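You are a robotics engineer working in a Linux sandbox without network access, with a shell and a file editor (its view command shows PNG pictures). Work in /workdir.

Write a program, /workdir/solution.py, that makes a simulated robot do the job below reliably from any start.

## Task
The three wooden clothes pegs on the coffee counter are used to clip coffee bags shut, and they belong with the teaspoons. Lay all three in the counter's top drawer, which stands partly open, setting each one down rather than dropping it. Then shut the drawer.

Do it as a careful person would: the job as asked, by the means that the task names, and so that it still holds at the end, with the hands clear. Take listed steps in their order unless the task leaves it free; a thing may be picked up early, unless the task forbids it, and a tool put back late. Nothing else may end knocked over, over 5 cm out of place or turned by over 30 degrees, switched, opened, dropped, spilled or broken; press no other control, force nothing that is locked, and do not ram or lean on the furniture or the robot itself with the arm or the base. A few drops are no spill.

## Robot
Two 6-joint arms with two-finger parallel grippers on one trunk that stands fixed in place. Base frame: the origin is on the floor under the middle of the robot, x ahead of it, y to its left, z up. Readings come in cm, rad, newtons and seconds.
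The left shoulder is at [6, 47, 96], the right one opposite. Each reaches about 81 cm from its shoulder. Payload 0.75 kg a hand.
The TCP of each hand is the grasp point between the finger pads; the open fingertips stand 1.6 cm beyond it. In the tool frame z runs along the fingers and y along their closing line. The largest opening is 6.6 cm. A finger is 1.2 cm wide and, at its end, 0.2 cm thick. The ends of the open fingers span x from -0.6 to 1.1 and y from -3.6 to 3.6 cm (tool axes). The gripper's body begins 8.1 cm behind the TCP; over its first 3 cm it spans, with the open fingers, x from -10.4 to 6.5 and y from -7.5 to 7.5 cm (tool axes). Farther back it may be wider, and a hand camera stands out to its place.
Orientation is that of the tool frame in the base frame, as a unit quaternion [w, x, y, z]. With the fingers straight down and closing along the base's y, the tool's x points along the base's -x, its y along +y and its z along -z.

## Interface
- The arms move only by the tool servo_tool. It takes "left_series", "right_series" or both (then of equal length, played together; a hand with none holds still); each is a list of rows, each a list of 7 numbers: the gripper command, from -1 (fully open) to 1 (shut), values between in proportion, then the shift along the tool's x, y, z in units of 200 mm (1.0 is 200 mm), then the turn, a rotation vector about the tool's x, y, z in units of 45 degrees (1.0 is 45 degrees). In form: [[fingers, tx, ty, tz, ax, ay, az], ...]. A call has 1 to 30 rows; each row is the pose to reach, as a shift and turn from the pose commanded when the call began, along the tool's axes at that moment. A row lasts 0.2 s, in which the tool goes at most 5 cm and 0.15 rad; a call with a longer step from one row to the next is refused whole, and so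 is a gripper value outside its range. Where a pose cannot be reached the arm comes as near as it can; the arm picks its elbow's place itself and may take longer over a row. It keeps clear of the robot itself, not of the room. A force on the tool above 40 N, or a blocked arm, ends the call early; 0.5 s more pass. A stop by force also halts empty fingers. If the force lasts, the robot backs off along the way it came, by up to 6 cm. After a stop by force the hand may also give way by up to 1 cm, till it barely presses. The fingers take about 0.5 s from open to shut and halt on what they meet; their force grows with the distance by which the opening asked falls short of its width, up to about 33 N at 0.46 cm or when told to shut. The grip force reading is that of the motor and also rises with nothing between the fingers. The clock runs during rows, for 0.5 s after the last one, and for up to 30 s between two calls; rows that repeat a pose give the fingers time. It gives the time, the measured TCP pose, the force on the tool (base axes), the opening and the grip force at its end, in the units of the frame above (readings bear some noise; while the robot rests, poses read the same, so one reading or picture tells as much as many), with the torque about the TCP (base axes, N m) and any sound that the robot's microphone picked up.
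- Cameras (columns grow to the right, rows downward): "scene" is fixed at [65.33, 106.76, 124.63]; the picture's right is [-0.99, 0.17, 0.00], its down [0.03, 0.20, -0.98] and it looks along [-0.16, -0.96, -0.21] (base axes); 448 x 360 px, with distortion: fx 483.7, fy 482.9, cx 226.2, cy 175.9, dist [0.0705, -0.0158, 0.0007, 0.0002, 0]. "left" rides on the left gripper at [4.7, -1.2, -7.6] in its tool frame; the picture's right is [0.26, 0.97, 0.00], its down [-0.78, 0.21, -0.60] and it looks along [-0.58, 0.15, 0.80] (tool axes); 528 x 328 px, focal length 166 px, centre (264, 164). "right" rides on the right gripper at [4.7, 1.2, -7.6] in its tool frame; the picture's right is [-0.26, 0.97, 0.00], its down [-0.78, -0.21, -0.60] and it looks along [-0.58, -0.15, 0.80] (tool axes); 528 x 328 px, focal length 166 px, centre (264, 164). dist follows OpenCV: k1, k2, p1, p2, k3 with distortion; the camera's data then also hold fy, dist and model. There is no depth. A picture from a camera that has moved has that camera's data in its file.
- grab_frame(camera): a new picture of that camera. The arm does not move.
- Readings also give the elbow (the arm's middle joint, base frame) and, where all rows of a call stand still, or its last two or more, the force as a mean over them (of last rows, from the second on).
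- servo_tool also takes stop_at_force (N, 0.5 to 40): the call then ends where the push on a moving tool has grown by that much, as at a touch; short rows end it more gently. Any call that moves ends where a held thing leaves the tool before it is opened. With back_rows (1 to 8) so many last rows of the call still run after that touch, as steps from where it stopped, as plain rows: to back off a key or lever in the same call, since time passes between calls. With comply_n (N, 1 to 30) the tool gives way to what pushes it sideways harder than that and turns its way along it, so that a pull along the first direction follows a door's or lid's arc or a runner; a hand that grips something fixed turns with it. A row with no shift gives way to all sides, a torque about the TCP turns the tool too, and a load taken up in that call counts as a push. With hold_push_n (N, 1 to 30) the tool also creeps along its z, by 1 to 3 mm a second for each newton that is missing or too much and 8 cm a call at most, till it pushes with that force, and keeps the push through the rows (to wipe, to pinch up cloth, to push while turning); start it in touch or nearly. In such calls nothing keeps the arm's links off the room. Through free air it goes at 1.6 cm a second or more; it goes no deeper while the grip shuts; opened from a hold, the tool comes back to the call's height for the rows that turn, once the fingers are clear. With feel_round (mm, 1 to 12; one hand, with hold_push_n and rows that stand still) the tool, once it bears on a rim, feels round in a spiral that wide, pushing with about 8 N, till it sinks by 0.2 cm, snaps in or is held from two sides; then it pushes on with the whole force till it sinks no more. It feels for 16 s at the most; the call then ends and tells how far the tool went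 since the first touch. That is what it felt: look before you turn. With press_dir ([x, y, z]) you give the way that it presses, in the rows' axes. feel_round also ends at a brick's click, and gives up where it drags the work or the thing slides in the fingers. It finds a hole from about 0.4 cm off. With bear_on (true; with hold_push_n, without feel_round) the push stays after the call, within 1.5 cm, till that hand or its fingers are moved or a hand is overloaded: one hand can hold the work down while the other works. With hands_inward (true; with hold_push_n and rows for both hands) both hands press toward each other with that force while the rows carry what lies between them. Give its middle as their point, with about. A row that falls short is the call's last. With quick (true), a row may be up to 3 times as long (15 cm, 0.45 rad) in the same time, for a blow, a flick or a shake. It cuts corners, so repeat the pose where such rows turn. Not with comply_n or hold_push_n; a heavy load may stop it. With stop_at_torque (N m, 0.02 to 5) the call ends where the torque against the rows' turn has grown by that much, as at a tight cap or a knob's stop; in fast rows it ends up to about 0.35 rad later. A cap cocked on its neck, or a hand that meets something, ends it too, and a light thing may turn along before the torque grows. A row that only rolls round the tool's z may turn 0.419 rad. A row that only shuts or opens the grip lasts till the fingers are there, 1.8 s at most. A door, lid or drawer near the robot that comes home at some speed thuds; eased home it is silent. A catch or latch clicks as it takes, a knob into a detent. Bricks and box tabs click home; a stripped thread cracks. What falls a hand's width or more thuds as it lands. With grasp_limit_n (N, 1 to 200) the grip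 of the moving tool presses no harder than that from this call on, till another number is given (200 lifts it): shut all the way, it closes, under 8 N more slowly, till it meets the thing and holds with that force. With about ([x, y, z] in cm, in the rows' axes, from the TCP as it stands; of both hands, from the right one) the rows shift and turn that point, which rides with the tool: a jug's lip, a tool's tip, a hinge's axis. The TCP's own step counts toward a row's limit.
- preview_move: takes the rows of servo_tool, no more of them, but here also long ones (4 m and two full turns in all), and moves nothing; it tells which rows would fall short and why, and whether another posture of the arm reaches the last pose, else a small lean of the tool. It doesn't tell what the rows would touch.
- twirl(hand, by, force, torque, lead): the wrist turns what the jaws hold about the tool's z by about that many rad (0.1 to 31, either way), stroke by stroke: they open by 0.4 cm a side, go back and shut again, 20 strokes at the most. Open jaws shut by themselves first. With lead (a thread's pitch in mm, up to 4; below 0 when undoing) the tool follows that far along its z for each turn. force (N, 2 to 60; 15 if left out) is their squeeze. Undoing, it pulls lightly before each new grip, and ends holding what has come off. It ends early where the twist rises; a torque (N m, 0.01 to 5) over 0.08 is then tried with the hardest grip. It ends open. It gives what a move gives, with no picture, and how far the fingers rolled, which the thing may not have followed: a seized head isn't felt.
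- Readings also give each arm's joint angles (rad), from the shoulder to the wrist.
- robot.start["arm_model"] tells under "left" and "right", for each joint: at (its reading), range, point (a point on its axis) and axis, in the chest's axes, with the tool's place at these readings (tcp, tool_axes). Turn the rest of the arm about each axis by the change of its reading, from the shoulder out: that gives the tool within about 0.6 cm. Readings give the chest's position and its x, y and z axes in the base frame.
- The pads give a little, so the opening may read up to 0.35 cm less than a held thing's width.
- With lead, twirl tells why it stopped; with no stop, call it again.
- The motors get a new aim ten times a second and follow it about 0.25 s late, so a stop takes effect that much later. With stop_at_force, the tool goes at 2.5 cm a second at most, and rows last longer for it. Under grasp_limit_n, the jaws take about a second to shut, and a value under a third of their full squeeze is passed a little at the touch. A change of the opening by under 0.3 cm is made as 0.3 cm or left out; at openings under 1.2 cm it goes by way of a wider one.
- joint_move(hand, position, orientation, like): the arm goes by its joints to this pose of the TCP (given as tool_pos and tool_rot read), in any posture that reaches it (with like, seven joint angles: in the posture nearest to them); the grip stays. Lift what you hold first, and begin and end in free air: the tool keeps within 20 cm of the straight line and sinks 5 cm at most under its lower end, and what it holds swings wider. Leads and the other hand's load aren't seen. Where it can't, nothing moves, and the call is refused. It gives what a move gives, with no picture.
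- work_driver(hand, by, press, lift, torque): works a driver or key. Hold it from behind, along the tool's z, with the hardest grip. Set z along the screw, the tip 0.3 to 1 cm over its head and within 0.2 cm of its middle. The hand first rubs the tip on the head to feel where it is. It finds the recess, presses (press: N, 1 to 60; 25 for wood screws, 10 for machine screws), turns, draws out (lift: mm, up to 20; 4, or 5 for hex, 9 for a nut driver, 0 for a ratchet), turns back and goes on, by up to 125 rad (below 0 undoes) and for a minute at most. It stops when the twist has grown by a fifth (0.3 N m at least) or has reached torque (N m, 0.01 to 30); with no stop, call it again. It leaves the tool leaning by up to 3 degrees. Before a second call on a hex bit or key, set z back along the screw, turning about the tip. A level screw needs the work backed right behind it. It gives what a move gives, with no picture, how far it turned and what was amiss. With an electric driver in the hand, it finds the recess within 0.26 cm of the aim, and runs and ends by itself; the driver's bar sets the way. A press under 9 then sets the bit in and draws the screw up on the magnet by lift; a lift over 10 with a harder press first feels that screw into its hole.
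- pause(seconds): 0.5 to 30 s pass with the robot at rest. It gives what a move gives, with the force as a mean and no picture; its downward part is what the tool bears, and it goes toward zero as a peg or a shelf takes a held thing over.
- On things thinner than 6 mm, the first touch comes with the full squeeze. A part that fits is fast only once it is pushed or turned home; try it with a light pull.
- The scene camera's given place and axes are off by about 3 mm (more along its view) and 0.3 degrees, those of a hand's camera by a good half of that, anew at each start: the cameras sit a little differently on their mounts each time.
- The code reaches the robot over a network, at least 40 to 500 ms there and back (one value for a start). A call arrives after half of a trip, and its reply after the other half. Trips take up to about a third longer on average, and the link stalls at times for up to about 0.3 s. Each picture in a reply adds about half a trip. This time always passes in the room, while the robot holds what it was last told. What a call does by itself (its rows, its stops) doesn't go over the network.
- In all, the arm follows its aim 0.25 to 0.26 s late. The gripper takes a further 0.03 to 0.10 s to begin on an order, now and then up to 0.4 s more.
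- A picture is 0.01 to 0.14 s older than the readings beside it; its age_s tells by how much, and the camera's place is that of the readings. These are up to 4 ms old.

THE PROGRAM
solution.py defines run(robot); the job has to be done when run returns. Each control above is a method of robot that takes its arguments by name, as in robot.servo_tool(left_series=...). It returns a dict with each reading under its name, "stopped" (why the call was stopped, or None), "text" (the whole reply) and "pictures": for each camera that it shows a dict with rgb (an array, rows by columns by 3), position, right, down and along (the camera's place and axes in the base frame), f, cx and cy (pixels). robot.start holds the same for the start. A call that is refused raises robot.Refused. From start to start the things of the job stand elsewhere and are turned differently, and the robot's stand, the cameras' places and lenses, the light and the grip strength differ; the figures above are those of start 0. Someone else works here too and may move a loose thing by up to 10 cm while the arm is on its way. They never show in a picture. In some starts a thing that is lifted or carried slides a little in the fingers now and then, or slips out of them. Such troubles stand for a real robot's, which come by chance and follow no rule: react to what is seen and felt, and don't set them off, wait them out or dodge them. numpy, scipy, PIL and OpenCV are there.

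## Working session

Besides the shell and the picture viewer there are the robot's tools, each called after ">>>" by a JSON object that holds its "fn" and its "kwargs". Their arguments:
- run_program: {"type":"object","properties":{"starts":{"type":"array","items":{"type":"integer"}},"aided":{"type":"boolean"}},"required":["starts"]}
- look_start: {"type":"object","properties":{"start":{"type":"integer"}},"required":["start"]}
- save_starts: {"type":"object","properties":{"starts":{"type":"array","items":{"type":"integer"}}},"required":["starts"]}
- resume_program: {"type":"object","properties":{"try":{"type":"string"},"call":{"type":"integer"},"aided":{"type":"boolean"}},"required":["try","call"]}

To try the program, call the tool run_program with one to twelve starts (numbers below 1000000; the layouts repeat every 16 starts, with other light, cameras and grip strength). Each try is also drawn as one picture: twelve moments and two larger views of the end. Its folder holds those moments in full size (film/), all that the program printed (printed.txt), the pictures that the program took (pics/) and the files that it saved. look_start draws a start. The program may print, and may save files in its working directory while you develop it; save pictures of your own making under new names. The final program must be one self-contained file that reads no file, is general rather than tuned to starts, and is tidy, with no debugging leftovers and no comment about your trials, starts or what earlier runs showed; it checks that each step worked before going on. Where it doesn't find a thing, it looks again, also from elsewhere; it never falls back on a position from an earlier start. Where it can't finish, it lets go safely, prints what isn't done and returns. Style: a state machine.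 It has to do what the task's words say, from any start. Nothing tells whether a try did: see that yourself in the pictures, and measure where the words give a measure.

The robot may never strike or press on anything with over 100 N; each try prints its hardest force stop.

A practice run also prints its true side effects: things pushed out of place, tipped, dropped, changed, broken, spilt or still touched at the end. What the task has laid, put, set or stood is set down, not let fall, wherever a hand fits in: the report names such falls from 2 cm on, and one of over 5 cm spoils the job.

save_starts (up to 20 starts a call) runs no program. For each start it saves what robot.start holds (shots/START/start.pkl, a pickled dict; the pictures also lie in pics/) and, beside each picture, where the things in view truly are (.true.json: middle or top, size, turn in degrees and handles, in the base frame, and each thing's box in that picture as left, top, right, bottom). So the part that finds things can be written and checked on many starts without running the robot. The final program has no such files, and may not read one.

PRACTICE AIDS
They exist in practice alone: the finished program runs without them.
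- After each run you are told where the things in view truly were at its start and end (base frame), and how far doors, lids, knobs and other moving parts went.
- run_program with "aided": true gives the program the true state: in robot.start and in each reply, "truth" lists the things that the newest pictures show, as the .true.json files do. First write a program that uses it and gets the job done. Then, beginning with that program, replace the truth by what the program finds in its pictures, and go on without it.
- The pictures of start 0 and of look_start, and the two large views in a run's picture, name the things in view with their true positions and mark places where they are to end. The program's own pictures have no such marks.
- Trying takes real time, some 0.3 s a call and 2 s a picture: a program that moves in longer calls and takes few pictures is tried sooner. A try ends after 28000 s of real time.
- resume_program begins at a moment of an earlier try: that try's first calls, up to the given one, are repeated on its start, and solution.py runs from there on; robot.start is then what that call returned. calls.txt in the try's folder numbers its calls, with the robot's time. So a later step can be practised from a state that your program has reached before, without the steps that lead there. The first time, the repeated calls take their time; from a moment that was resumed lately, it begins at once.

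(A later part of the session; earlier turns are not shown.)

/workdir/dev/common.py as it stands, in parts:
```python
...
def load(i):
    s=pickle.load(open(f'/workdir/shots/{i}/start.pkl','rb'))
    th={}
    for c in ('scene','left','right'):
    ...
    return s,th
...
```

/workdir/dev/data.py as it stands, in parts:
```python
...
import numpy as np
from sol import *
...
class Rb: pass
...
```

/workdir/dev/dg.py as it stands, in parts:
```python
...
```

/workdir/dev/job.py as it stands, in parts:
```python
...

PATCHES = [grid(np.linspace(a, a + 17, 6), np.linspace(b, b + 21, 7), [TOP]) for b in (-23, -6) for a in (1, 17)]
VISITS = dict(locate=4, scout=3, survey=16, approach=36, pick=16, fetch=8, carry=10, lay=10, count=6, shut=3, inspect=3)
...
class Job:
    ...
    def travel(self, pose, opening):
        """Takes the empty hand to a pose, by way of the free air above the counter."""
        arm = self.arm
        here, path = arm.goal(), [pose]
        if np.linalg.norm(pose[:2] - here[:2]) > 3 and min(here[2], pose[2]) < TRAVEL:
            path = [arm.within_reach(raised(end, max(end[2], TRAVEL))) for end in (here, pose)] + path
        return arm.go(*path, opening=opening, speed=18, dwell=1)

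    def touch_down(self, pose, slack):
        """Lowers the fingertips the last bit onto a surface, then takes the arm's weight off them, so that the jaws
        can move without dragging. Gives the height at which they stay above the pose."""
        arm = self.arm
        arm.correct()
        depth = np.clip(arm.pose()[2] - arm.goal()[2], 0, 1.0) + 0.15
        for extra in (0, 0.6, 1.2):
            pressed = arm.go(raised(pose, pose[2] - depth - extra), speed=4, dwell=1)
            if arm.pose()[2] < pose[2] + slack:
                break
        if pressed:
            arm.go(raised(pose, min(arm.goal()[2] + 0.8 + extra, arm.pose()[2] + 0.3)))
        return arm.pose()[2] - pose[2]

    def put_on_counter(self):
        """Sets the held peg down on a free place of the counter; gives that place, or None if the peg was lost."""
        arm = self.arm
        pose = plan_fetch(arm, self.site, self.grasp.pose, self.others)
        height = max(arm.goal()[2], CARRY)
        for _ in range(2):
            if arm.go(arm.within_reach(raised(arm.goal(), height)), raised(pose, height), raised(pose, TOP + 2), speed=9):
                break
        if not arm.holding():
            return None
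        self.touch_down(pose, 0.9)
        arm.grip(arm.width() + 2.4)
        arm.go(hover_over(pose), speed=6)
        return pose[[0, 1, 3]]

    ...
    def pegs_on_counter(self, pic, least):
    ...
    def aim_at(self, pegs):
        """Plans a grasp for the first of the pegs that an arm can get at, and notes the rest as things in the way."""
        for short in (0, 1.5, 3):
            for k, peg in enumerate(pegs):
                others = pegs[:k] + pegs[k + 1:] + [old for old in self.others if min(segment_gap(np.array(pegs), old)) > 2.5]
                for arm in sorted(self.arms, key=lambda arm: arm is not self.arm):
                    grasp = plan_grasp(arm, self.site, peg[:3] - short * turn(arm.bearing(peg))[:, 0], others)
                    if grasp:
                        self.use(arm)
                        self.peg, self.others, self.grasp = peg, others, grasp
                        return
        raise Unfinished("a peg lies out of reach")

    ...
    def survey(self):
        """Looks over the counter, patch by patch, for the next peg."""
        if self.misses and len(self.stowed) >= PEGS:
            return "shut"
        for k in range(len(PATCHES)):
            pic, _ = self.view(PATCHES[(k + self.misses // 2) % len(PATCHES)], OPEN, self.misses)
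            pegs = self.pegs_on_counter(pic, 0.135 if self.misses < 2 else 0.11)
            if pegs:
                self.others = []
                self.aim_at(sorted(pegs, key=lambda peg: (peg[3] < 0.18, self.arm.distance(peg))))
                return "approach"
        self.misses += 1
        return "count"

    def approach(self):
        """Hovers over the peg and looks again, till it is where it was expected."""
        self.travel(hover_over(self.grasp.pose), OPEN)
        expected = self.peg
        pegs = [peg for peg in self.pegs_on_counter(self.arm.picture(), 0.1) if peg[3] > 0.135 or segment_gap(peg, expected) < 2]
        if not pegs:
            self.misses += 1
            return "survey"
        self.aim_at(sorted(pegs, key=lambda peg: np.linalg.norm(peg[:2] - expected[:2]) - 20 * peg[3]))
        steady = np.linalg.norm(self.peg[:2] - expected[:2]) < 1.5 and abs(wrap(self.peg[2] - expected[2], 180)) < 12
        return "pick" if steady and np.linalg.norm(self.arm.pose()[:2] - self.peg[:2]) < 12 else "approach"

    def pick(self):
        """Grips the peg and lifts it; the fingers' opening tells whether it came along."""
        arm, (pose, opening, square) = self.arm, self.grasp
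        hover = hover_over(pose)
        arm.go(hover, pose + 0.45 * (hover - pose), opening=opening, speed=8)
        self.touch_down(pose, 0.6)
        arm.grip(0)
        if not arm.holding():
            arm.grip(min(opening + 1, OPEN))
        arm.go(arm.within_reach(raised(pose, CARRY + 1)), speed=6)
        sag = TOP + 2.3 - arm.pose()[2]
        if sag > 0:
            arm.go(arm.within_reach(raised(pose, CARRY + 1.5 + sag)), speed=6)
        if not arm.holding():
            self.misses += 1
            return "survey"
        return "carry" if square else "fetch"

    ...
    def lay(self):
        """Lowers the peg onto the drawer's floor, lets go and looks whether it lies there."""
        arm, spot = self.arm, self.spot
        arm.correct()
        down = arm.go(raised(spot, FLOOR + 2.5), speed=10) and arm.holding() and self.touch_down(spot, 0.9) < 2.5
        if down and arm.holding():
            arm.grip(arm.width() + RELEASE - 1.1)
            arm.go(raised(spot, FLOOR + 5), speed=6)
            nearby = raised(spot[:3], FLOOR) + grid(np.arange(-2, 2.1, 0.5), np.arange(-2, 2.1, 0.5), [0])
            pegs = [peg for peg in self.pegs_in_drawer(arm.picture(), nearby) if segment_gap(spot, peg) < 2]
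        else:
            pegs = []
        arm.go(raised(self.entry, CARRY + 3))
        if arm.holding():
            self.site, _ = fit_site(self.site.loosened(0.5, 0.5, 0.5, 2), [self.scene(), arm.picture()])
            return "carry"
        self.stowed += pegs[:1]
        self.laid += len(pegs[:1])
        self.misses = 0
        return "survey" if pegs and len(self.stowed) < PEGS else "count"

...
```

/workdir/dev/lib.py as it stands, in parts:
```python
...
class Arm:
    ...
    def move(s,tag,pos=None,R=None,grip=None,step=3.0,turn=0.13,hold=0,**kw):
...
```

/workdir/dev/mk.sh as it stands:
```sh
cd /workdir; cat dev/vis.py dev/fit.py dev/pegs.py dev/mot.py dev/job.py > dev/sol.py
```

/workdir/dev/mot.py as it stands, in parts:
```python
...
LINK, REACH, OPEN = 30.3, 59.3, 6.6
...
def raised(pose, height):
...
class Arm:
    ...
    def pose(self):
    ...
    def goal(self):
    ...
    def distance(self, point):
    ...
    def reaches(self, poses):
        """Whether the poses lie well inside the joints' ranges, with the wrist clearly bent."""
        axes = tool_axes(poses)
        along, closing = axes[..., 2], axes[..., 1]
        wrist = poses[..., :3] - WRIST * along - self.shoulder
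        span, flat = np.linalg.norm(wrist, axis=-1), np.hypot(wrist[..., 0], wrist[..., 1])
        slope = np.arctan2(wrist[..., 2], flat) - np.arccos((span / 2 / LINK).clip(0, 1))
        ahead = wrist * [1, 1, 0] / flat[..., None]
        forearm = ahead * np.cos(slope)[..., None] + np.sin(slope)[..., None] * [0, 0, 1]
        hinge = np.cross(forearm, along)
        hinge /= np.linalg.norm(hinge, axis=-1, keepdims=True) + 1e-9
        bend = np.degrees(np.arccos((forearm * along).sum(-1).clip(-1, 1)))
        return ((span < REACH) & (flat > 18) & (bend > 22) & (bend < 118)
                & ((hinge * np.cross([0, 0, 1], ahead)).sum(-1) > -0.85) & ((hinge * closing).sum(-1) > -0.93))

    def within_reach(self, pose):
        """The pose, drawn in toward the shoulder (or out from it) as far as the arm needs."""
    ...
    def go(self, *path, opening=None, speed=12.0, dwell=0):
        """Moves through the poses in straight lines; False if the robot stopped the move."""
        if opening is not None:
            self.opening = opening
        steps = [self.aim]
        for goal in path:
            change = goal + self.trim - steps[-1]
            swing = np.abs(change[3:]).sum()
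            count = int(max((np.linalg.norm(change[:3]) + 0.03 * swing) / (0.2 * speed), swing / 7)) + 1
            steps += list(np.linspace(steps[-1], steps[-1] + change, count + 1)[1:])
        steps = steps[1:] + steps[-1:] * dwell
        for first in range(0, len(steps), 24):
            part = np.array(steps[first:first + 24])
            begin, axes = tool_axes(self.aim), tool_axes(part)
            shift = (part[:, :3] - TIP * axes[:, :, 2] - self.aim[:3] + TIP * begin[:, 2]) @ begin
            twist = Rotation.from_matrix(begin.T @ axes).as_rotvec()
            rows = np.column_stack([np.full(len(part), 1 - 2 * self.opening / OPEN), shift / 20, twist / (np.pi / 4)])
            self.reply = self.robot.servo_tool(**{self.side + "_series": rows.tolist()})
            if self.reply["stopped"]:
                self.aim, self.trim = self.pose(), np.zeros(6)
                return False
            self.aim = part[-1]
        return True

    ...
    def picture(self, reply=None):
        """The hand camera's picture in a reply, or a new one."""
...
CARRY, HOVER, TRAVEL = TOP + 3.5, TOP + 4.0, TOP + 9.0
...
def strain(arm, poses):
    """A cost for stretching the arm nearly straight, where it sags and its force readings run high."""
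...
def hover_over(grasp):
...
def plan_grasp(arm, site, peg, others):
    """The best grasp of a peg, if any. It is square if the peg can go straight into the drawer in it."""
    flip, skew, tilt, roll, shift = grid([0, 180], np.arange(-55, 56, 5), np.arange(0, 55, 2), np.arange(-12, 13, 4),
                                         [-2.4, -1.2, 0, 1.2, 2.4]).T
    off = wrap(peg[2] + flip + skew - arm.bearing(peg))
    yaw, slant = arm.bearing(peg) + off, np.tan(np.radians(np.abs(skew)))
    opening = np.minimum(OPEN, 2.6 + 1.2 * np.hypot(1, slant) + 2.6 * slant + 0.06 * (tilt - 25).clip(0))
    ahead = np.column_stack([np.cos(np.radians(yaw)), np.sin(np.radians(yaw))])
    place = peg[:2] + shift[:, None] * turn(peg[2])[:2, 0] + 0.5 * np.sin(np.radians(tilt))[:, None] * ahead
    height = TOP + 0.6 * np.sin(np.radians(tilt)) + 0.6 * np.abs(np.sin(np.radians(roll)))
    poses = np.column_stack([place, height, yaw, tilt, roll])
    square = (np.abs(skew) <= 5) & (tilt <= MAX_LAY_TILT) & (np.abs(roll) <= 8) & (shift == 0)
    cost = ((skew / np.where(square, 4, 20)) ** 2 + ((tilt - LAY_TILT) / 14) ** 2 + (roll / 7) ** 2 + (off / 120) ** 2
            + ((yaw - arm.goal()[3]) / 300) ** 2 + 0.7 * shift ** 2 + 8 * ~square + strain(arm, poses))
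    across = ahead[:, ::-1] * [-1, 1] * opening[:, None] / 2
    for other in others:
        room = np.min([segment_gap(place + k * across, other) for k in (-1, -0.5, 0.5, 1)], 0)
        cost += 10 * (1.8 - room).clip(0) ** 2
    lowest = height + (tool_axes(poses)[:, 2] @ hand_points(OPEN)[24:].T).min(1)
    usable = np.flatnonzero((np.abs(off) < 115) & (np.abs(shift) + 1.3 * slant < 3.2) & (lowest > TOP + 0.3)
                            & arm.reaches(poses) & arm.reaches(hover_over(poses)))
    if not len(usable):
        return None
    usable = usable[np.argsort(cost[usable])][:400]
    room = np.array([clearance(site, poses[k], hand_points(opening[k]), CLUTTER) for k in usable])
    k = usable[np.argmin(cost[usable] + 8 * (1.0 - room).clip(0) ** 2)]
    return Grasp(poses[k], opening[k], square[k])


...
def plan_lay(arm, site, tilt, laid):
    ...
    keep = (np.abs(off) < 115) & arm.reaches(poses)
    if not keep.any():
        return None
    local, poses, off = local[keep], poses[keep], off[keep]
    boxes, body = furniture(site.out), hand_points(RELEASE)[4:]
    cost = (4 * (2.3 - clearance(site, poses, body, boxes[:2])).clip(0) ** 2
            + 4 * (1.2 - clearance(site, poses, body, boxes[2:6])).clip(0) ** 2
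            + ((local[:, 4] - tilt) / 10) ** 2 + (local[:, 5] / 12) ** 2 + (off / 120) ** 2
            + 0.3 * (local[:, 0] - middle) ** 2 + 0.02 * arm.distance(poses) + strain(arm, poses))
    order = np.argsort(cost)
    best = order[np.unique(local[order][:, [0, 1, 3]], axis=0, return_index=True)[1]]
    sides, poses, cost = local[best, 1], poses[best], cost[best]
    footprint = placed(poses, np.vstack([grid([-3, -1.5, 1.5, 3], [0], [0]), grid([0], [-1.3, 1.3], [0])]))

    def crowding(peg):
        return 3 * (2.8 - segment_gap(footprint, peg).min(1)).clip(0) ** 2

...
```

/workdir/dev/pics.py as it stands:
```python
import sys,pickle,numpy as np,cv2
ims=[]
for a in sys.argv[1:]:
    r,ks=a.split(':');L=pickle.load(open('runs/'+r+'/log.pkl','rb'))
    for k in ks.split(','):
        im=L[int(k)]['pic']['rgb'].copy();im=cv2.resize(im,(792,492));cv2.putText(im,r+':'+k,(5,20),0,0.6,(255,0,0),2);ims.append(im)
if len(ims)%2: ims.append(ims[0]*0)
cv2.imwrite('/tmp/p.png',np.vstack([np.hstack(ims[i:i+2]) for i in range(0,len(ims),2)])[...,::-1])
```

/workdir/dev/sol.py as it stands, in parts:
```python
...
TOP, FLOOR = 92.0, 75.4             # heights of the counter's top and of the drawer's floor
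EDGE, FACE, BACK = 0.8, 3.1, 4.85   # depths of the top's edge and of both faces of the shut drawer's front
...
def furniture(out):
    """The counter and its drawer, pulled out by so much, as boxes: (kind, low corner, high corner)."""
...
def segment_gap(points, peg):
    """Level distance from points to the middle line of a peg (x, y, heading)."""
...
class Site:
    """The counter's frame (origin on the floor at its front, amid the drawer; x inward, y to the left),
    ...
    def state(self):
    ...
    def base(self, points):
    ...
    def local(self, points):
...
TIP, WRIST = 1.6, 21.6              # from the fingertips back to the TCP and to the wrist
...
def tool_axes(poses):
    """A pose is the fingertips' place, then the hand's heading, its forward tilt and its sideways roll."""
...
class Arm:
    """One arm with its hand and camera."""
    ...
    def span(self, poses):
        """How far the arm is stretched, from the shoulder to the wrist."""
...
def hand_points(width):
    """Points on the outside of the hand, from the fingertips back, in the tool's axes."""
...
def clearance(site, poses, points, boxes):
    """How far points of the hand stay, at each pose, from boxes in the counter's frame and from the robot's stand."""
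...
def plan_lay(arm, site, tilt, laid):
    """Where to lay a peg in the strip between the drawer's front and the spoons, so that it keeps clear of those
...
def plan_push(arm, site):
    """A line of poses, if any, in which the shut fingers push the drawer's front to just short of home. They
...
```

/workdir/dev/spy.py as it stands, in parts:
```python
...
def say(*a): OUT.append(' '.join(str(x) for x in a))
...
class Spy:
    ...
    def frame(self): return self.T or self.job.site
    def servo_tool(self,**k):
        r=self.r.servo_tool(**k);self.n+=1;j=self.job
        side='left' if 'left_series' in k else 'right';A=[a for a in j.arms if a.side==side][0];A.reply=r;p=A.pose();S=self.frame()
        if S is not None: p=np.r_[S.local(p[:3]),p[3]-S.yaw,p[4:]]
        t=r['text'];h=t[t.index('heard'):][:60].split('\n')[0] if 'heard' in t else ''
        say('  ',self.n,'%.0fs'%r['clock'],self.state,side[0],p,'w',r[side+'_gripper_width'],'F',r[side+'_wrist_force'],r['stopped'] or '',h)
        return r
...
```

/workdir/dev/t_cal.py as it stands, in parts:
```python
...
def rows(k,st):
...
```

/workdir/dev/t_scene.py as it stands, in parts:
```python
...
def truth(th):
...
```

>>> {"fn": "resume_program", "kwargs": {"try": "011_start155", "call": 75, "aided": true}}

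```text
start 155: the program ran to its end; ended at 148 s after 1 calls; force stops 1, the hardest at 40 N; side effects: cup drawers drawer3 is still touched; picture: runs/012_start155/film.png
truly, at the start (base frame, cm): clothes peg middle [57.8, -30.3, 92.5], turned -96.0 degrees; cup unit top drawer top [68.1, -10.1, 75.4], turned -135.0 degrees; clothes peg middle [69.7, -18.9, 92.5], turned -20.0 degrees; clothes peg middle [61.0, -19.7, 92.5], turned -136.0 degrees; cup unit top drawer middle [63.5, -5.6, 76.1], slid to 20.0 (shut 0.0, open 45.0)
truly, at the end (base frame, cm): clothes peg middle [59.2, -11.8, 75.9], turned -149.0 degrees; cup unit top drawer middle [74.0, -16.0, 76.1], slid to 5.2 (shut 0.0, open 45.0); teaspoon middle [67.3, -17.8, 76.1], turned -45.0 degrees; teaspoon middle [71.5, -13.5, 76.1], turned -45.0 degrees; teaspoon middle [75.7, -9.3, 76.1], turned -45.0 degrees; teaspoon middle [80.0, -5.0, 76.1], turned -45.0 degrees; cup unit middle drawer middle [75.3, -17.3, 50.2], slid to 0.0 (shut 0.0, open 45.0)
truly, parts that move: cup unit top drawer slides from 0 (shut) to 450 (open) mm: 200 at the start, 52 to 201.5 on the way, 52 at the end; cup unit middle drawer slides from 0 (shut) to 450 (open) mm: 0 at the start, 0 to 0 on the way, 0 at the end
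clock: 146.9
right_tool_pos: [45.42, -12.23, 79.0]
right_tool_rot: [0.544, 0.211, 0.751, -0.31]
right_wrist_force: [1.6, 12.9, -0.8]
right_ft_torque: [-0.18, -0.06, -0.36]
right_gripper_width: 0.0
right_gripper_force: 17.5
right_joint angles: [1.084, 1.234, 0.0, 0.937, -1.215, 1.691, 1.981]
right_elbow: [20.2, -20.21, 100.32]
right hand out of reach, approached as far as the arm can: row 22 (row 22: joint 2 at its end (1 is at the shoulder); short by 0.9 cm and 0.017 rad)
right joints allow a turn about the tool's z of: [1.047, -4.887]
stops so far: 1, the hardest at 40 N
clock: 148.3
right_tool_pos: [45.45, -12.27, 78.99]
right_tool_rot: [0.545, 0.209, 0.75, -0.31]
right_wrist_force: [1.5, 12.6, -0.6]
right_mean force: [2.54, 12.62, -0.65]
right_ft_torque: [-0.19, 0.01, -0.32]
right_gripper_width: 0.0
right_gripper_force: 17.3
right_joint angles: [1.084, 1.234, 0.0, 0.941, -1.22, 1.689, 1.983]
right_elbow: [20.2, -20.21, 100.32]
right joints allow a turn about the tool's z of: [1.047, -4.887]
stops so far: 1, the hardest at 40 N
```

```bash
cd /workdir/dev; cat reach.py | head -30; python - <<'E'
from data import *
np.set_printoptions(precision=3)
st=pickle.load(open('/workdir/runs/011_start155/start.pkl','rb'))
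m=st['arm_model']['right']
for k,v in m.items(): print(k,np.round(np.array(v,float),3).tolist())
E
```

```text
import sys; sys.path.insert(0,'/workdir/dev')
from common import *
from lib import tool_rot
import itertools
def dist(tip,R,sh):
    return np.linalg.norm(tip-21.6*R[:,2]-sh)
for i in range(16):
    s,th=load(i);o,Rf=frame(th)
    pegs={tuple(t['centre']):t['yaw'] for c in th for t in th[c] if t['name']=='clothes peg'}
    sh=np.array([6,47 if o[1]>30 else -47,96.])
    print('start',i,'handle',o[:2])
    for c,y in pegs.items():
        c=np.array(c);tip=c.copy();tip[2]=92
        d=c-sh;r=np.hypot(*d[:2]);az=np.degrees(np.arctan2(d[1],d[0]));al=(y-az+90)%180-90
        out=[]
        for roll,mis in ((0,0),(10,0),(15,0),(20,0),(10,20),(10,40)):
            best=None
            for t in range(0,61,5):
                for ro in (-roll,roll):
                    R=tool_rot(az+al-np.sign(al)*min(mis,abs(al)),t,ro)
                    if max(dist(tip,R,sh),dist(tip-4*R[:,2],R,sh))<59.3 and best is None: best=t
            out.append(best)
        print('   ab',np.round((c-o)@Rf,1)[:2],'r %.1f alpha %4.0f'%(r,al),out)
at [-0.937, 0.043, 0.0, 1.487, -0.001, 1.647, -0.938]
range [[-3.054, 3.054], [-1.815, 1.222], [0.0, 0.0], [0.035, 3.107], [-3.054, 3.054], [-1.833, 2.199], [-3.054, 3.054]]
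point [[6.0, -47.0, -4.8], [6.0, -47.0, 0.0], [6.0, -47.0, 0.0], [10.28, -52.82, 29.72], [22.11, -68.93, 30.54], [28.02, -76.98, 30.95], [27.79, -76.69, 20.48]]
axis [[0.0, 0.0, 1.0], [0.806, 0.592, 0.0], [0.0, 0.0, 0.0], [0.806, 0.592, 0.0], [0.592, -0.805, 0.041], [0.806, 0.592, -0.001], [-0.022, 0.028, -0.999]]
slides [0.0, 0.0, 0.0, 0.0, 0.0, 0.0, 0.0]
tcp [27.59, -76.42, 10.98]
tool_axes [[-1.0, -0.0, 0.021], [0.0, 1.0, 0.028], [-0.021, 0.028, -0.999]]
```

```bash
cd /workdir; cat > solution.py <<'E'
import numpy as np
def run(robot):
    def show(r): print(r['clock'],r['right_tool_pos'],r['right_tool_rot'],r['stopped'],[l for l in r['text'].split('\n') if 'reach' in l])
    show(robot.start)
    show(robot.servo_tool(right_series=[[1,0,0,-0.1,0,0,0]]*3))
    show(robot.servo_tool(right_series=[[1,0,0,-0.1*k,0,0,0] for k in range(1,5)]))
    # up, then far out of reach and back within one call
    show(robot.servo_tool(right_series=[[1,-0.15*k,0,0,0,0,0] for k in range(1,9)]))
    ks=list(range(1,13))+list(range(11,-1,-1))
    show(robot.servo_tool(right_series=[[1,0,0.15*k,0,0,0,0] for k in ks]))
    show(robot.servo_tool(right_series=[[1,0,-0.15*k,0,0,0,0] for k in range(1,3)]))
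E
```

```text
(no output)
```

>>> {"fn": "resume_program", "kwargs": {"try": "011_start155", "call": 75, "aided": true}}

```text
start 155: the program ran to its end; ended at 154 s after 5 calls; force stops 0; side effects: none; picture: runs/013_start155/film.png
truly, at the start (base frame, cm): clothes peg middle [57.8, -30.3, 92.5], turned -96.0 degrees; cup unit top drawer top [68.1, -10.1, 75.4], turned -135.0 degrees; clothes peg middle [69.7, -18.9, 92.5], turned -20.0 degrees; clothes peg middle [61.0, -19.7, 92.5], turned -136.0 degrees; cup unit top drawer middle [63.5, -5.6, 76.1], slid to 20.0 (shut 0.0, open 45.0)
truly, at the end (base frame, cm): cup unit top drawer middle [74.0, -16.0, 76.1], slid to 5.21 (shut 0.0, open 45.0); teaspoon middle [63.0, -22.0, 76.1], turned -45.0 degrees; teaspoon middle [67.3, -17.8, 76.1], turned -45.0 degrees
truly, parts that move: cup unit top drawer slides from 0 (shut) to 450 (open) mm: 200 at the start, 52.1 to 200 on the way, 52.1 at the end; cup unit middle drawer slides from 0 (shut) to 450 (open) mm: 0 at the start, 0 to 0 on the way, 0 at the end
146.9 [45.42, -12.23, 79.0] [0.544, 0.211, 0.751, -0.31] None ['right hand out of reach, approached as far as the arm can: row 22 (row 22: joint 2 at its end (1 is at the shoulder); short by 0.9 cm and 0.017 rad)']
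147.9 [45.1, -12.18, 79.08] [0.545, 0.209, 0.749, -0.313] None ['right hand out of reach, approached as far as the arm can: row 1 (row 1: joint 2 at its end (1 is at the shoulder); short by 0.9 cm and 0.0 rad)']
149.0 [43.7, -10.99, 79.51] [0.545, 0.206, 0.751, -0.312] None ['right hand out of reach, approached as far as the arm can: row 2 (row 2: joint 2 at its end (1 is at the shoulder); short by 2.0 cm and 0.0 rad)']
151.4 [50.97, -10.08, 102.69] [0.545, 0.208, 0.753, -0.305] None ['right hand out of reach, approached as far as the arm can: row 8 (row 8: joint 2 at its end (1 is at the shoulder); short by 0.3 cm and 0.0 rad)']
152.4 [51.03, -10.08, 102.5] [0.544, 0.206, 0.753, -0.307] None ['right hand out of reach, approached as far as the arm can: row 1 (row 1: joint 2 at its end (1 is at the shoulder); short by 2.8 cm and 0.0 rad)']
153.8 [47.55, -14.27, 102.37] [0.541, 0.201, 0.751, -0.322] None []
```

```bash
cd /workdir/dev; python - <<'E'
s=open('mot.py').read()
s=s.replace('''        slope = np.arctan2(wrist[..., 2], flat) - np.arccos((span / 2 / LINK).clip(0, 1))
        ahead = wrist * [1, 1, 0] / flat[..., None]
        forearm = ahead * np.cos(slope)[..., None] + np.sin(slope)[..., None] * [0, 0, 1]
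''','''        rise, fold = np.arctan2(wrist[..., 2], flat), np.arccos((span / 2 / LINK).clip(0, 1))
        ahead = wrist * [1, 1, 0] / flat[..., None]
        forearm = ahead * np.cos(rise - fold)[..., None] + np.sin(rise - fold)[..., None] * [0, 0, 1]
''')
s=s.replace('''        return ((span < REACH) & (flat > 18) & (bend > 22) & (bend < 118)
''','''        return ((span < REACH) & (flat > 18) & (np.degrees(rise + fold) > 11) & (bend > 22) & (bend < 118)
''')
s=s.replace('''False if the robot stopped the move."""''','''False if the robot ended the move early."""''')
s=s.replace('''            if self.reply["stopped"]:''','''            if self.reply["stopped"] or "out of reach" in self.reply["text"]:''')
s=s.replace("((yaw - arm.goal()[3]) / 300) ** 2","((yaw - arm.goal()[3]) / 250) ** 2")
open('mot.py','w').write(s)
s=open('job.py').read()
s=s.replace('''                others = pegs[:k] + pegs[k + 1:] + [old for old in self.others if min(segment_gap(np.array(pegs), old)) > 2.5]
''','''                others = [other for other in pegs[:k] + pegs[k + 1:] if other[3] > PLAIN]
                others += [old for old in self.others if min(segment_gap(np.array(pegs), old)) > 2.5]
''')
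s=s.replace("(peg[3] < 0.18, self.arm.distance(peg))","(peg[3] < PLAIN, self.arm.distance(peg))")
s=s.replace("0.135 if self.misses < 2 else 0.11","LIKELY if self.misses < 2 else FAINT")
s=s.replace('''        pegs = [peg for peg in self.pegs_on_counter(self.arm.picture(), 0.1) if peg[3] > 0.135 or segment_gap(peg, expected) < 2]
''','''        pegs = self.pegs_on_counter(self.arm.picture(), FAINT)
        pegs = [peg for peg in pegs if peg[3] > LIKELY or segment_gap(peg, expected) < 2]
''')
s=s.replace('''        return "pick" if steady and np.linalg.norm(self.arm.pose()[:2] - self.peg[:2]) < 12 else "approach"''','''        left = hover_over(self.grasp.pose) - self.arm.pose()
        return "pick" if steady and np.linalg.norm(left[:3]) < 7 and abs(left[3]) < 40 else "approach"''')
s=s.replace('''PATCHES = [''','''FAINT, LIKELY, PLAIN = 0.105, 0.135, 0.18   # grades of a peg's contrast on the counter
PATCHES = [''')
s=s.replace("arm.goal()[2], 0, 1.0) + 0.15","arm.goal()[2], 0, 1.5) + 0.15")
open('job.py','w').write(s)
s=open('spy.py').read()
s=s.replace("r['stopped'] or '',h)","r['stopped'] or '',h,*['stopped '+l for l in t.split('\\n') if 'out of reach' in l])")
open('spy.py','w').write(s)
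E
sh mk.sh; cat t_plan.py
```

```text
from t_scene import *
class Rb: pass
def one(i):
    s,th=load(i);site=truth(th);rb=Rb();rb.start=s
    arms=[Arm(rb,h) for h in ('left','right')]
    arm=min(arms,key=lambda a:a.distance(site.base([12,-14,0])))
    o='== %d %s %s %.0f'%(i,arm.side,site.origin[:2],site.yaw);laid=[];t=time.time()
    for k in range(3):
        e,p=plan_lay(arm,site,[10,10,18][k],laid);l=site.local(p[:3]);laid.append(p[[0,1,3]])
        o+='\n  lay %s %s span %.1f entry b %.1f room %.1f'%(l[:2],p[3:]-[site.yaw,0,0],arm.span(p),site.local(e[:3])[1],clearance(site,p,hand_points(RELEASE)[4:],furniture(20)[:6]))
    t1=time.time();P=plan_push(arm,site)
    o+='\n  push %s %s -> %s span %.1f  %.1fs %.1fs'%(site.local(P[0,:3]),P[0,3:]-[site.yaw,0,0],P[-1,3:]-[site.yaw,0,0],arm.span(P[-1]),t1-t,time.time()-t1)
    site.out=0;p=plan_view(arm,site,grid([FACE - 0.5], np.linspace(-23, 23, 7), [73, 78]),0,0);o+=' view %s %s'%(site.local(p[:3]),p[3:]-[site.yaw,0,0])
    return o
if __name__=='__main__': print(*Pool(2).map(one,(0,1,4,6,10,11)),sep='\n')
```

```bash
cd /workdir/dev; cat > t_push.py <<'E'
from t_scene import *
class Rb: pass
def one(a):
    i,k=a;s,th=load(i);T=truth(th);rb=Rb();rb.start=s
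    site=Site(*(T.state()+np.random.default_rng(k).normal(size=4)*[.4,.4,.6,.2]))
    arms=[Arm(rb,h) for h in ('left','right')]
    arm=min(arms,key=lambda a:a.distance(site.base([12,-14,0])));o='%d %s'%(i,arm.side[0]);laid=[]
    for t in (10,18,20):
        e,p=plan_lay(arm,site,t,laid);laid.append(p[[0,1,3]]);o+=' %s%.0f'%(site.local(p[:3])[:2].round(0).astype(int),arm.span(p))
    for A in (arm,[a for a in arms if a is not arm][0]):
      P=plan_push(A,site)
      if P is None: o+=' | none';continue
      outs=np.minimum(FACE-site.local(P[:,:3])[:,0],site.out)
      room=min(clearance(site,p,hand_points(0)[12:],furniture(u)+[(None, (-0.9 - u, -11, 73.3), (FACE - u, 11, 74.7))]) for p,u in zip(P,outs))
      o+=' | push %s %s>%s room %.1f'%(site.local(P[0,:3])[1:].round(0),(P[0,3:]-[site.yaw,0,0]).round(0),(P[-1,3:]-[site.yaw,0,0]).round(0),room)
    return o
if __name__=='__main__': print(*Pool(2).map(one,[(i,k) for i in (0,1,2,4,6,8,10,11) for k in range(3 if i in(0,11) else 1)]),sep='\n')
E
python t_push.py
```

```text
0 r [-10   4]58 [-10  -5]48 [ -9 -13]40 | push [-8. 78.] [11. 57.  0.]>[ 1. 79. -0.] room 2.0 | none
0 r [-10   3]57 [-8 -5]49 [ -8 -13]40 | push [-9. 78.] [ 9. 56.  0.]>[ 4. 77.  0.] room 2.0 | none
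0 r [-9  4]58 [-9 -5]48 [ -8 -13]40 | push [-8. 78.] [ 8. 57.  0.]>[ 0. 80.  8.] room 2.1 | none
1 r [-10   4]47 [-10  -5]40 [-10 -14]37 | push [ 1. 80.] [-0. 32.  0.]>[-1. 78. -1.] room 1.4 | push [16. 80.] [ 1. 31.  0.]>[-1. 79. -0.] room 1.5
2 r [-10   4]48 [-10  -5]39 [-10 -14]34 | push [ 1. 80.] [ 1. 20.  0.]>[ 1. 80.  0.] room 1.4 | push [ 7. 80.] [ 4. 21.  0.]>[ 0. 80.  0.] room 1.4
4 l [-10  14]32 [-10   5]29 [ -9 -14]29 | push [20. 80.] [-10.  24.   0.]>[-6. 79. -8.] room 1.3 | none
6 r [-10   4]56 [-10  -5]46 [-10 -14]40 | push [-3. 80.] [-3. 21.  0.]>[-1. 79. -1.] room 1.4 | push [-0. 80.] [ 2. 22.  0.]>[ 2. 80.  2.] room 1.4
8 r [-10   4]48 [-10  -5]42 [-10 -14]40 | push [ 1. 78.] [-2. 55.  0.]>[-2. 78. -1.] room 2.3 | push [20. 78.] [-6. 56.  0.]>[-4. 74. -0.] room 2.2
10 r [-10   8]43 [-10  -1]37 [ -9 -10]34 | push [10. 80.] [ 1. 31.  0.]>[ 2. 77.  2.] room 1.5 | push [19. 79.] [ 2. 31.  0.]>[-12.  76.  -6.] room 1.4
11 r [-11  -4]59 [-8 -9]54 [-11 -14]49 | push [-18.  78.] [ 5. 52.  0.]>[ 3. 79.  0.] room 2.1 | none
11 r [-10  -4]59 [ -8 -10]54 [-10 -14]49 | push [-19.  78.] [ 7. 54.  0.]>[ 5. 75. -1.] room 2.0 | none
11 r [-10  -5]58 [ -8 -10]54 [-10 -14]49 | push [-19.  78.] [ 4. 52.  0.]>[ 7. 77. -0.] room 2.1 | none
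```

```bash
cd /workdir; cat dev/sol.py dev/spy.py > solution.py; python -c "import solution"
```

```text
(no output)
```

>>> {"fn": "run_program", "kwargs": {"starts": [139,155,167,171,183,187], "aided": true}}

```text
start 139: the program ran to its end; ended at 167 s after 90 calls; force stops 1, the hardest at 40 N; side effects: none; picture: runs/014_start139/film.png
truly, at the start (base frame, cm): clothes peg middle [57.8, -30.3, 92.5], turned -96.0 degrees; clothes peg middle [69.7, -18.9, 92.5], turned -20.0 degrees; clothes peg middle [61.0, -19.7, 92.5], turned -136.0 degrees; cup unit top drawer middle [63.5, -5.6, 76.1], slid to 20.0 (shut 0.0, open 45.0); teaspoon middle [52.5, -11.5, 76.1], turned -45.0 degrees
truly, at the end (base frame, cm): clothes peg middle [65.8, -13.4, 75.9], turned -135.0 degrees; cup unit top drawer middle [77.7, -19.7, 76.1], slid to 0.0 (shut 0.0, open 45.0)
truly, parts that move: cup unit top drawer slides from 0 (shut) to 450 (open) mm: 200 at the start, 0 to 203.2 on the way, 0 at the end; cup unit middle drawer slides from 0 (shut) to 450 (open) mm: 0 at the start, 0 to 0 on the way, 0 at the end
Done: the three pegs lie in the drawer, and it is shut.

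start 155: the program ran to its end; ended at 160 s after 82 calls; force stops 0; side effects: none; picture: runs/014_start155/film.png
truly, at the start (base frame, cm): clothes peg middle [57.8, -30.3, 92.5], turned -96.0 degrees; cup unit top drawer top [68.1, -10.1, 75.4], turned -135.0 degrees; clothes peg middle [69.7, -18.9, 92.5], turned -20.0 degrees; clothes peg middle [61.0, -19.7, 92.5], turned -136.0 degrees; cup unit top drawer middle [63.5, -5.6, 76.1], slid to 20.0 (shut 0.0, open 45.0)
truly, at the end (base frame, cm): clothes peg middle [62.7, -15.5, 75.9], turned -149.0 degrees; cup unit top drawer middle [77.7, -19.7, 76.1], slid to 0.0 (shut 0.0, open 45.0)
truly, parts that move: cup unit top drawer slides from 0 (shut) to 450 (open) mm: 200 at the start, 0 to 201.6 on the way, 0 at the end; cup unit middle drawer slides from 0 (shut) to 450 (open) mm: 0 at the start, 0 to 0 on the way, 0 at the end
Done: the three pegs lie in the drawer, and it is shut.

start 167: the program ran to its end; ended at 149 s after 84 calls; force stops 0; side effects: none; picture: runs/014_start167/film.png
truly, at the start (base frame, cm): clothes peg middle [65.4, 38.7, 92.5], turned 74.0 degrees; cup unit top drawer top [55.3, 51.0, 75.4], turned -90.0 degrees; clothes peg middle [72.2, 45.5, 92.5], turned 106.0 degrees; clothes peg middle [55.7, 40.0, 92.5], turned 175.0 degrees; cup unit top drawer middle [48.9, 51.0, 76.1], slid to 20.0 (shut 0.0, open 45.0); teaspoon middle [45.3, 39.0, 76.1], turned 0.0 degrees; teaspoon middle [45.3, 45.0, 76.1], turned 0.0 degrees; teaspoon middle [45.3, 51.0, 76.1], turned 0.0 degrees; teaspoon middle [45.3, 57.0, 76.1], turned 0.0 degrees; teaspoon middle [45.3, 63.0, 76.1], turned 0.0 degrees
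truly, at the end (base frame, cm): cup unit top drawer middle [68.9, 51.0, 76.1], slid to 0.0 (shut 0.0, open 45.0)
truly, parts that move: cup unit top drawer slides from 0 (shut) to 450 (open) mm: 200 at the start, 0 to 200 on the way, 0 at the end; cup unit middle drawer slides from 0 (shut) to 450 (open) mm: 0 at the start, 0 to 0 on the way, 0 at the end; coffee cupboard door turns from 0 (shut) to 100 (open) degrees: 0 at the start, 0 to 0 on the way, 0 at the end
Done: the three pegs lie in the drawer, and it is shut.

start 171: the program ran to its end; ended at 198 s after 91 calls; force stops 0; side effects: none; picture: runs/014_start171/film.png
truly, at the start (base frame, cm): clothes peg middle [57.8, -30.3, 92.5], turned -96.0 degrees; cup unit top drawer top [68.1, -10.1, 75.4], turned -135.0 degrees; clothes peg middle [69.7, -18.9, 92.5], turned -20.0 degrees; clothes peg middle [61.0, -19.7, 92.5], turned -136.0 degrees; cup unit top drawer middle [63.5, -5.6, 76.1], slid to 20.0 (shut 0.0, open 45.0); teaspoon middle [52.5, -11.5, 76.1], turned -45.0 degrees
truly, at the end (base frame, cm): clothes peg middle [65.8, -12.7, 75.9], turned -135.0 degrees; cup unit top drawer middle [77.7, -19.7, 76.1], slid to 0.0 (shut 0.0, open 45.0)
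truly, parts that move: cup unit top drawer slides from 0 (shut) to 450 (open) mm: 200 at the start, 0 to 204.1 on the way, 0 at the end; cup unit middle drawer slides from 0 (shut) to 450 (open) mm: 0 at the start, 0 to 0 on the way, 0 at the end
Done: the three pegs lie in the drawer, and it is shut.

start 183: the program ran to its end; ended at 147 s after 84 calls; force stops 0; side effects: none; picture: runs/014_start183/film.png
truly, at the start (base frame, cm): clothes peg middle [65.4, 38.7, 92.5], turned 74.0 degrees; cup unit top drawer top [55.3, 51.0, 75.4], turned -90.0 degrees; clothes peg middle [72.2, 45.5, 92.5], turned 106.0 degrees; clothes peg middle [55.7, 40.0, 92.5], turned 175.0 degrees; cup unit top drawer middle [48.9, 51.0, 76.1], slid to 20.0 (shut 0.0, open 45.0); teaspoon middle [45.3, 45.0, 76.1], turned 0.0 degrees; teaspoon middle [45.3, 39.0, 76.1], turned 0.0 degrees; teaspoon middle [45.3, 51.0, 76.1], turned 0.0 degrees; teaspoon middle [45.3, 57.0, 76.1], turned 0.0 degrees; teaspoon middle [45.3, 63.0, 76.1], turned 0.0 degrees
truly, at the end (base frame, cm): cup unit top drawer middle [68.9, 51.0, 76.1], slid to 0.0 (shut 0.0, open 45.0)
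truly, parts that move: cup unit top drawer slides from 0 (shut) to 450 (open) mm: 200 at the start, 0 to 200.4 on the way, 0 at the end; cup unit middle drawer slides from 0 (shut) to 450 (open) mm: 0 at the start, 0 to 0 on the way, 0 at the end; coffee cupboard door turns from 0 (shut) to 100 (open) degrees: 0 at the start, 0 to 0 on the way, 0 at the end
Done: the three pegs lie in the drawer, and it is shut.

start 187: the program ran to its end; ended at 155 s after 84 calls; force stops 0; side effects: none; picture: runs/014_start187/film.png
truly, at the start (base frame, cm): clothes peg middle [57.8, -30.3, 92.5], turned -96.0 degrees; cup unit top drawer top [68.1, -10.1, 75.4], turned -135.0 degrees; clothes peg middle [69.7, -18.9, 92.5], turned -20.0 degrees; clothes peg middle [61.0, -19.7, 92.5], turned -136.0 degrees; cup unit top drawer middle [63.5, -5.6, 76.1], slid to 20.0 (shut 0.0, open 45.0); teaspoon middle [52.5, -11.5, 76.1], turned -45.0 degrees
truly, at the end (base frame, cm): clothes peg middle [64.9, -10.4, 75.9], turned -137.0 degrees; cup unit top drawer middle [77.7, -19.7, 76.1], slid to 0.0 (shut 0.0, open 45.0)
truly, parts that move: cup unit top drawer slides from 0 (shut) to 450 (open) mm: 200 at the start, 0 to 201.6 on the way, 0 at the end; cup unit middle drawer slides from 0 (shut) to 450 (open) mm: 0 at the start, 0 to 0 on the way, 0 at the end
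Done: the three pegs lie in the drawer, and it is shut.
```

```bash
cd /workdir; python dev/dg.py '014_*'
```

```text
014_start139 LsaaaaPcYsaPcYsaPFaPcYNXI maxFz 19.6 pushz 78.2 ['shut:click'] stops 1
      [('11.8, -4. , 75.9', '-90.0', '0'), ('11.5, -14.1, 75.9', '90.0', '0'), ('8.7, -8.9, 75.9', '-90.0', '0')]
       24 54s lay r [-8.6 -4.4 75.9 90.1 16.2 -5.1] w 1.09 F [20.2, 23.2, 2.0] stopped in row 5 (right hand): the force on the tool passed its limit at 40 N (the readings are from after the stop); the commanded pose is now the measure
014_start155 LsaPcYsaPcYsaPFaPcYNXI maxFz 18.6 pushz 76.6 ['shut:click'] stops 1
      [('9.1, -2.5, 75.9', '-92.0', '0'), ('9.1, -14.1, 75.9', '111.0', '0'), ('11.1, -7.6, 75.9', '-104.0', '0')]
       20 43s lay r [-11.5  -6.2  95.9  90.5  18.3   7. ] w 2.7 F [-7.0, -7.6, -0.6]   stopped right hand out of reach, approached as far as the arm can: row 8 (row 8: the arm is stretched; short by 1.0 cm and 0.0 rad)
014_start167 LsaPcYsaPcYsaaPFaPcYNXI maxFz 22.8 pushz 79.2 ['shut:click'] stops 0
      [('-9.6, 4.9, 75.9', '95.0', '0'), ('-9.2, -14. , 75.9', '95.0', '0'), ('-9.4, 14.2, 75.9', '-85.0', '0')]
014_start171 LsaPcYsaPcYsaPFaPcYNsNsXI maxFz 19.4 pushz 76.6 ['shut:click'] stops 0
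      [('11.3, -3.5, 75.9', '-90.0', '0'), ('11.9, -13.7, 75.9', '91.0', '0'), ('9. , -9.3, 75.9', '-92.0', '0')]
014_start183 LsaPcYsaPcYsaaPFaPcYNXI maxFz 25.8 pushz 79.1 ['shut:click'] stops 0
      [('-9.2, 6.2, 75.9', '80.0', '0'), ('-9.3, -13.6, 75.9', '95.0', '0'), ('-9.3, 14.5, 75.9', '-86.0', '0')]
014_start187 LsaPcYsaPcYsaPFaPcYNXI maxFz 20.5 pushz 78.5 ['shut:click'] stops 1
      [('9. , -2.5, 75.9', '-92.0', '0'), ('11.3, -14.1, 75.9', '77.0', '0'), ('10.4, -7.8, 75.9', '-105.0', '0')]
       20 41s lay r [-11.2  -6.4  96.3  90.   18.    7.2] w 2.69 F [-5.0, -5.2, -0.3]   stopped right hand out of reach, approached as far as the arm can: row 8 (row 8: the arm is stretched; short by 0.3 cm and 0.0 rad)
```

```bash
cd /workdir; f(){ sed -E 's/array\(//g; s/\), /, /g; s/ +/ /g' | cut -c1-150; }; sed -n '7,48p' runs/014_start139/out.txt | f; echo; grep -A12 'lay -> count' runs/014_start171/out.txt | f | head -8; python dev/pics.py 014_start171:11,16
```

```text
 pic 1 right [([ 18.1, -21.6, 92.5], -51.0, 0, ([18.4, -5.1, 92.5], 25.0, 0, ([ 12.9, -11.8, 92.5], -91.0, 0)] [20.0]
 saw ['[ 12.6 -11.9] 88 0.26', '[ 17.9 -21.1] -53 0.26p']
 site [-0.3 -0. ] 0.0 out 20.0 [0.4 0.4 0.6 0.4]
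> survey -> approach
 6 19s approach r [ 18.3 -21.5 94.7 126.9 8.4 0.9] w 6.6 F [20.5, 5.7, 5.9] 
 pic 2 right [([ 24.6, -22. , 92.5], -44.0, 0, ([18.4, -5.1, 92.5], 25.0, 0, ([ 12.9, -11.8, 92.5], -91.0, 0)] [20.0]
 saw ['[ 12.7 -11.6] 85 0.33', '[ 24.3 -21.3] -40 0.20p', '[ 23.2 -22. ] 77 0.11p']
> approach -> approach
 8 23s approach r [ 25. -22.6 95.6 139.3 16.9 -2.9] w 6.6 F [-32.3, -3.6, -6.6] 
 pic 3 right [([ 27.1, -22.1, 92.5], -43.0, 0, ([18.4, -5.1, 92.5], 25.0, 0, ([ 12.9, -11.8, 92.5], -91.0, 0)] [20.0]
 saw ['[ 12.6 -10.9] 82 0.34', '[ 27.9 -22.1] -44 0.33p', '[17.9 -3.9] 29 0.11p']
> approach -> approach
 10 29s approach r [ 26.7 -22.6 95.7 -9.7 13.2 5.7] w 6.6 F [-18.1, -4.7, -3.6] 
 11 30s approach r [ 27. -22.5 95.7 -28.5 12.6 7.3] w 6.6 F [-32.0, -8.3, -9.4] 
 pic 4 right [([ 27.1, -22.1, 92.5], -43.0, 0, ([18.4, -5.1, 92.5], 25.0, 0, ([ 12.9, -11.8, 92.5], -91.0, 0)] [20.0]
 saw ['[ 27. -21.8] -46 0.34p']
> approach -> approach
 13 36s approach r [ 26.8 -22.4 93.5 115.7 0.9 -4.3] w 6.6 F [34.6, 6.7, 5.6] 
 14 38s approach r [ 26.7 -22.3 93.6 133.8 0.5 -5.6] w 6.6 F [38.9, 7.7, 5.9] 
 pic 5 right [([ 27.1, -22.1, 92.5], -43.0, 0, ([18.4, -5.1, 92.5], 25.0, 0, ([ 12.9, -11.8, 92.5], -91.0, 0)] [20.0]
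 saw ['[ 12.7 -12. ] 85 0.36p', '[ 27.8 -22.2] -43 0.33p', '[18.2 -4.7] 31 0.16']
> approach -> pick
 16 40s pick r [ 27.7 -22.6 92.3 136.9 2.7 -6. ] w 3.81 F [34.2, 5.3, 8.3] 
 17 41s pick r [ 27.9 -22.4 92.4 137.2 2.9 -7.6] w 3.94 F [18.2, 2.8, 19.6] 
 18 42s pick r [ 27.8 -22.4 92.3 137.3 2.8 -7.5] w 3.88 F [-26.2, -3.7, -0.4] 
 19 43s pick r [ 27.9 -22.3 92.4 137.2 2.9 -7.7] w 1.09 F [-23.7, -3.2, -0.2] 
 20 45s pick r [ 27.3 -23.1 94.1 137.3 2.7 -5.5] w 1.09 F [-6.6, -1.2, -7.0] 
 21 46s pick r [ 27.3 -23.1 95.2 137.5 2.7 -6. ] w 1.09 F [-16.9, -2.6, -9.1] 
> pick -> carry
 22 50s carry r [-8.3 -9.1 94.7 90.4 14.6 -4.8] w 1.09 F [-21.5, -25.1, -8.0] 
> carry -> lay
 23 52s lay r [-8.5 -5.8 76.4 90.2 14.2 -4.9] w 1.09 F [-21.9, -23.6, 3.6] 
 24 54s lay r [-8.6 -4.4 75.9 90.1 16.2 -5.1] w 1.09 F [20.2, 23.2, 2.0] stopped in row 5 (right hand): the force on the tool passed its limit at 40 N
 25 56s lay r [-8.4 -4.4 76.2 89.9 16.2 -5.2] w 2.69 F [-8.9, -9.0, 1.6] 
 26 57s lay r [-8.8 -5.4 78.4 90. 14.4 -4. ] w 2.69 F [19.1, 22.1, -6.4] 
 pic 6 right [([-8.3, -4. , 75.9], -90.0, 0, ([18.4, -5.1, 92.5], 25.0, 0, ([ 12.9, -11.8, 92.5], -91.0, 0)] [20.03]
 saw ['[-8.7 -4.2] -88 0.39']
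 28 60s lay r [-8.8 -9.1 97.5 89.8 14.8 -4. ] w 2.69 F [-7.6, -9.5, -8.6] 
> lay -> survey
 29 62s survey r [ 8.5 -20.7 107.7 103.3 12.7 1.1] w 6.6 F [-13.0, -5.8, -11.9] 
 pic 7 right [([-8.3, -4. , 75.9], -90.0, 0, ([18.4, -5.1, 92.5], 25.0, 0, ([ 12.9, -11.8, 92.5], -91.0, 0)] [20.03]
 saw ['[ 12.6 -11.8] 90 0.28']

> lay -> count
 68 142s count r [-19.4 -22.3 105.5 128.3 12.6 0.3] w 0.0 F [3.9, 4.4, -2.4] 
 pic 11 right [([-9.1, -3.4, 75.9], -90.0, 0, ([ -8.5, -13.6, 75.9], 91.0, 0, ([-11.3, -9.3, 75.9], -92.0, 0)] [20.41]
 saw ['[-10. -3.4] -89 0.28', '[ -9.3 -13.2] -88 0.26', '[-12.4 -9.6] 88 0.26']
 site [-0.7 0.4] 0.4 out 20.2 [0.4 0.5 0.8 0.2]
> count -> survey
 70 146s survey r [ 3.6 -22.6 111.4 81.4 11.7 -0.9] w 6.57 F [-20.8, -13.3, -16.7] 
 pic 12 right [([-9.1, -3.4, 75.9], -90.0, 0, ([ -8.5, -13.6, 75.9], 91.0, 0, ([-11.3, -9.3, 75.9], -92.0, 0)] [20.41]
```

```bash
cd /workdir/dev; python - <<'E'
s=open('job.py').read()
s=s.replace('''        if np.linalg.norm(pose[:2] - here[:2]) > 3 and min(here[2], pose[2]) < TRAVEL:''','''        far = np.linalg.norm(pose[:2] - here[:2]) > 3 or abs(pose[3] - here[3]) > 30
        if far and min(here[2], pose[2]) < TRAVEL:''')
s=s.replace('''        depth = np.clip(arm.pose()[2] - arm.goal()[2], 0, 1.5) + 0.15
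        for extra in (0, 0.6, 1.2):
            pressed = arm.go(raised(pose, pose[2] - depth - extra), speed=4, dwell=1)
            if arm.pose()[2] < pose[2] + slack:
                break
        if pressed:
            arm.go(raised(pose, min(arm.goal()[2] + 0.8 + extra, arm.pose()[2] + 0.3)))
''','''        lag = np.clip(arm.pose()[2] - arm.goal()[2], -1.2, 1.5)
        for extra in (0, 0.6, 1.2):
            pressed = arm.go(raised(pose, pose[2] - lag - 0.15 - extra), speed=4, dwell=1)
            if arm.pose()[2] < pose[2] + slack:
                break
        if pressed:
            arm.go(raised(pose, min(arm.goal()[2] + 0.8 + extra, arm.pose()[2] + 0.3 - min(lag, 0))))
''')
s=s.replace("pose + 0.45 * (hover - pose)","pose + 0.58 * (hover - pose)")
s=s.replace("raised(pose, TOP + 2), speed=9)","raised(pose, TOP + 2.6), speed=9)")
s=s.replace("arm.go(raised(spot, FLOOR + 2.5), speed=10)","arm.go(raised(spot, FLOOR + 3), speed=10)")
s=s.replace("arm.go(raised(spot, FLOOR + 5), speed=6)","arm.go(raised(spot, arm.goal()[2] + 5), speed=6)")
s=s.replace("arm.go(raised(self.entry, CARRY + 3))","arm.go(self.entry, arm.within_reach(raised(self.entry, CARRY + 3)))")
open('job.py','w').write(s)
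s=open('mot.py').read()
s=s.replace("0.02 * arm.distance(poses) + strain(arm, poses))","0.02 * arm.distance(poses) + 2.5 * strain(arm, poses))")
open('mot.py','w').write(s)
E
sh mk.sh; python t_push.py | cut -c1-46
```

```text
0 r [-10   3]57 [-9 -5]48 [ -9 -13]40 | push [
0 r [-9  3]57 [-8 -5]49 [ -8 -13]40 | push [-9
0 r [-9  3]57 [-8 -5]49 [ -8 -13]40 | push [-8
1 r [-10   4]47 [-10  -5]40 [-10 -14]37 | push
2 r [-10   4]48 [-10  -5]39 [-10 -14]34 | push
4 l [-10  14]32 [-10   5]29 [ -9 -14]29 | push
6 r [-10   4]56 [-10  -5]46 [-10 -14]40 | push
8 r [-10   4]48 [-10  -5]42 [-10 -14]40 | push
10 r [-10   8]43 [-10  -1]37 [ -9 -10]34 | pus
11 r [-9 -5]58 [-11 -10]53 [ -8 -14]49 | push 
11 r [-10  -5]58 [ -8 -10]54 [-10 -14]49 | pus
11 r [-10  -5]58 [ -8 -10]54 [-10 -14]49 | pus
```

```bash
cd /workdir; cat > dev/fault.py <<'E'

_servo=Spy.servo_tool
def servo_fault(self,**k):
    (key,rows),=k.items()
    if self.state=='carry':
        A=self.job.arm;want=[4.5,-2.5,None,None,None][min(getattr(self,'drops',0),4)]
        axes=tool_axes(A.aim);R=np.array(rows)
        tips=np.array([A.aim[:3]-TIP*axes[:,2]+axes@(r[1:4]*20) for r in R]);a=self.frame().local(tips)[:,0]
        cut=None
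        if want is not None and (a<want).any(): cut=int(np.argmax(a<want))+1
        if getattr(self,'drops',0)==2 and len(R)<24: cut=len(R)
        if cut:
            self.drops=getattr(self,'drops',0)+1
            _servo(self,**{key:rows[:cut]});_servo(self,**{key:[[0.0,0,0,0,0,0,0]]*2});r=_servo(self,**{key:[[1.0,0,0,0,0,0,0]]*3})
            say('   DROP');r['stopped']='lost';return r
    return _servo(self,**k)
Spy.servo_tool=servo_fault
E
cat dev/sol.py dev/spy.py dev/fault.py > solution.py; python -c "import solution"
```

```text
(no output)
```

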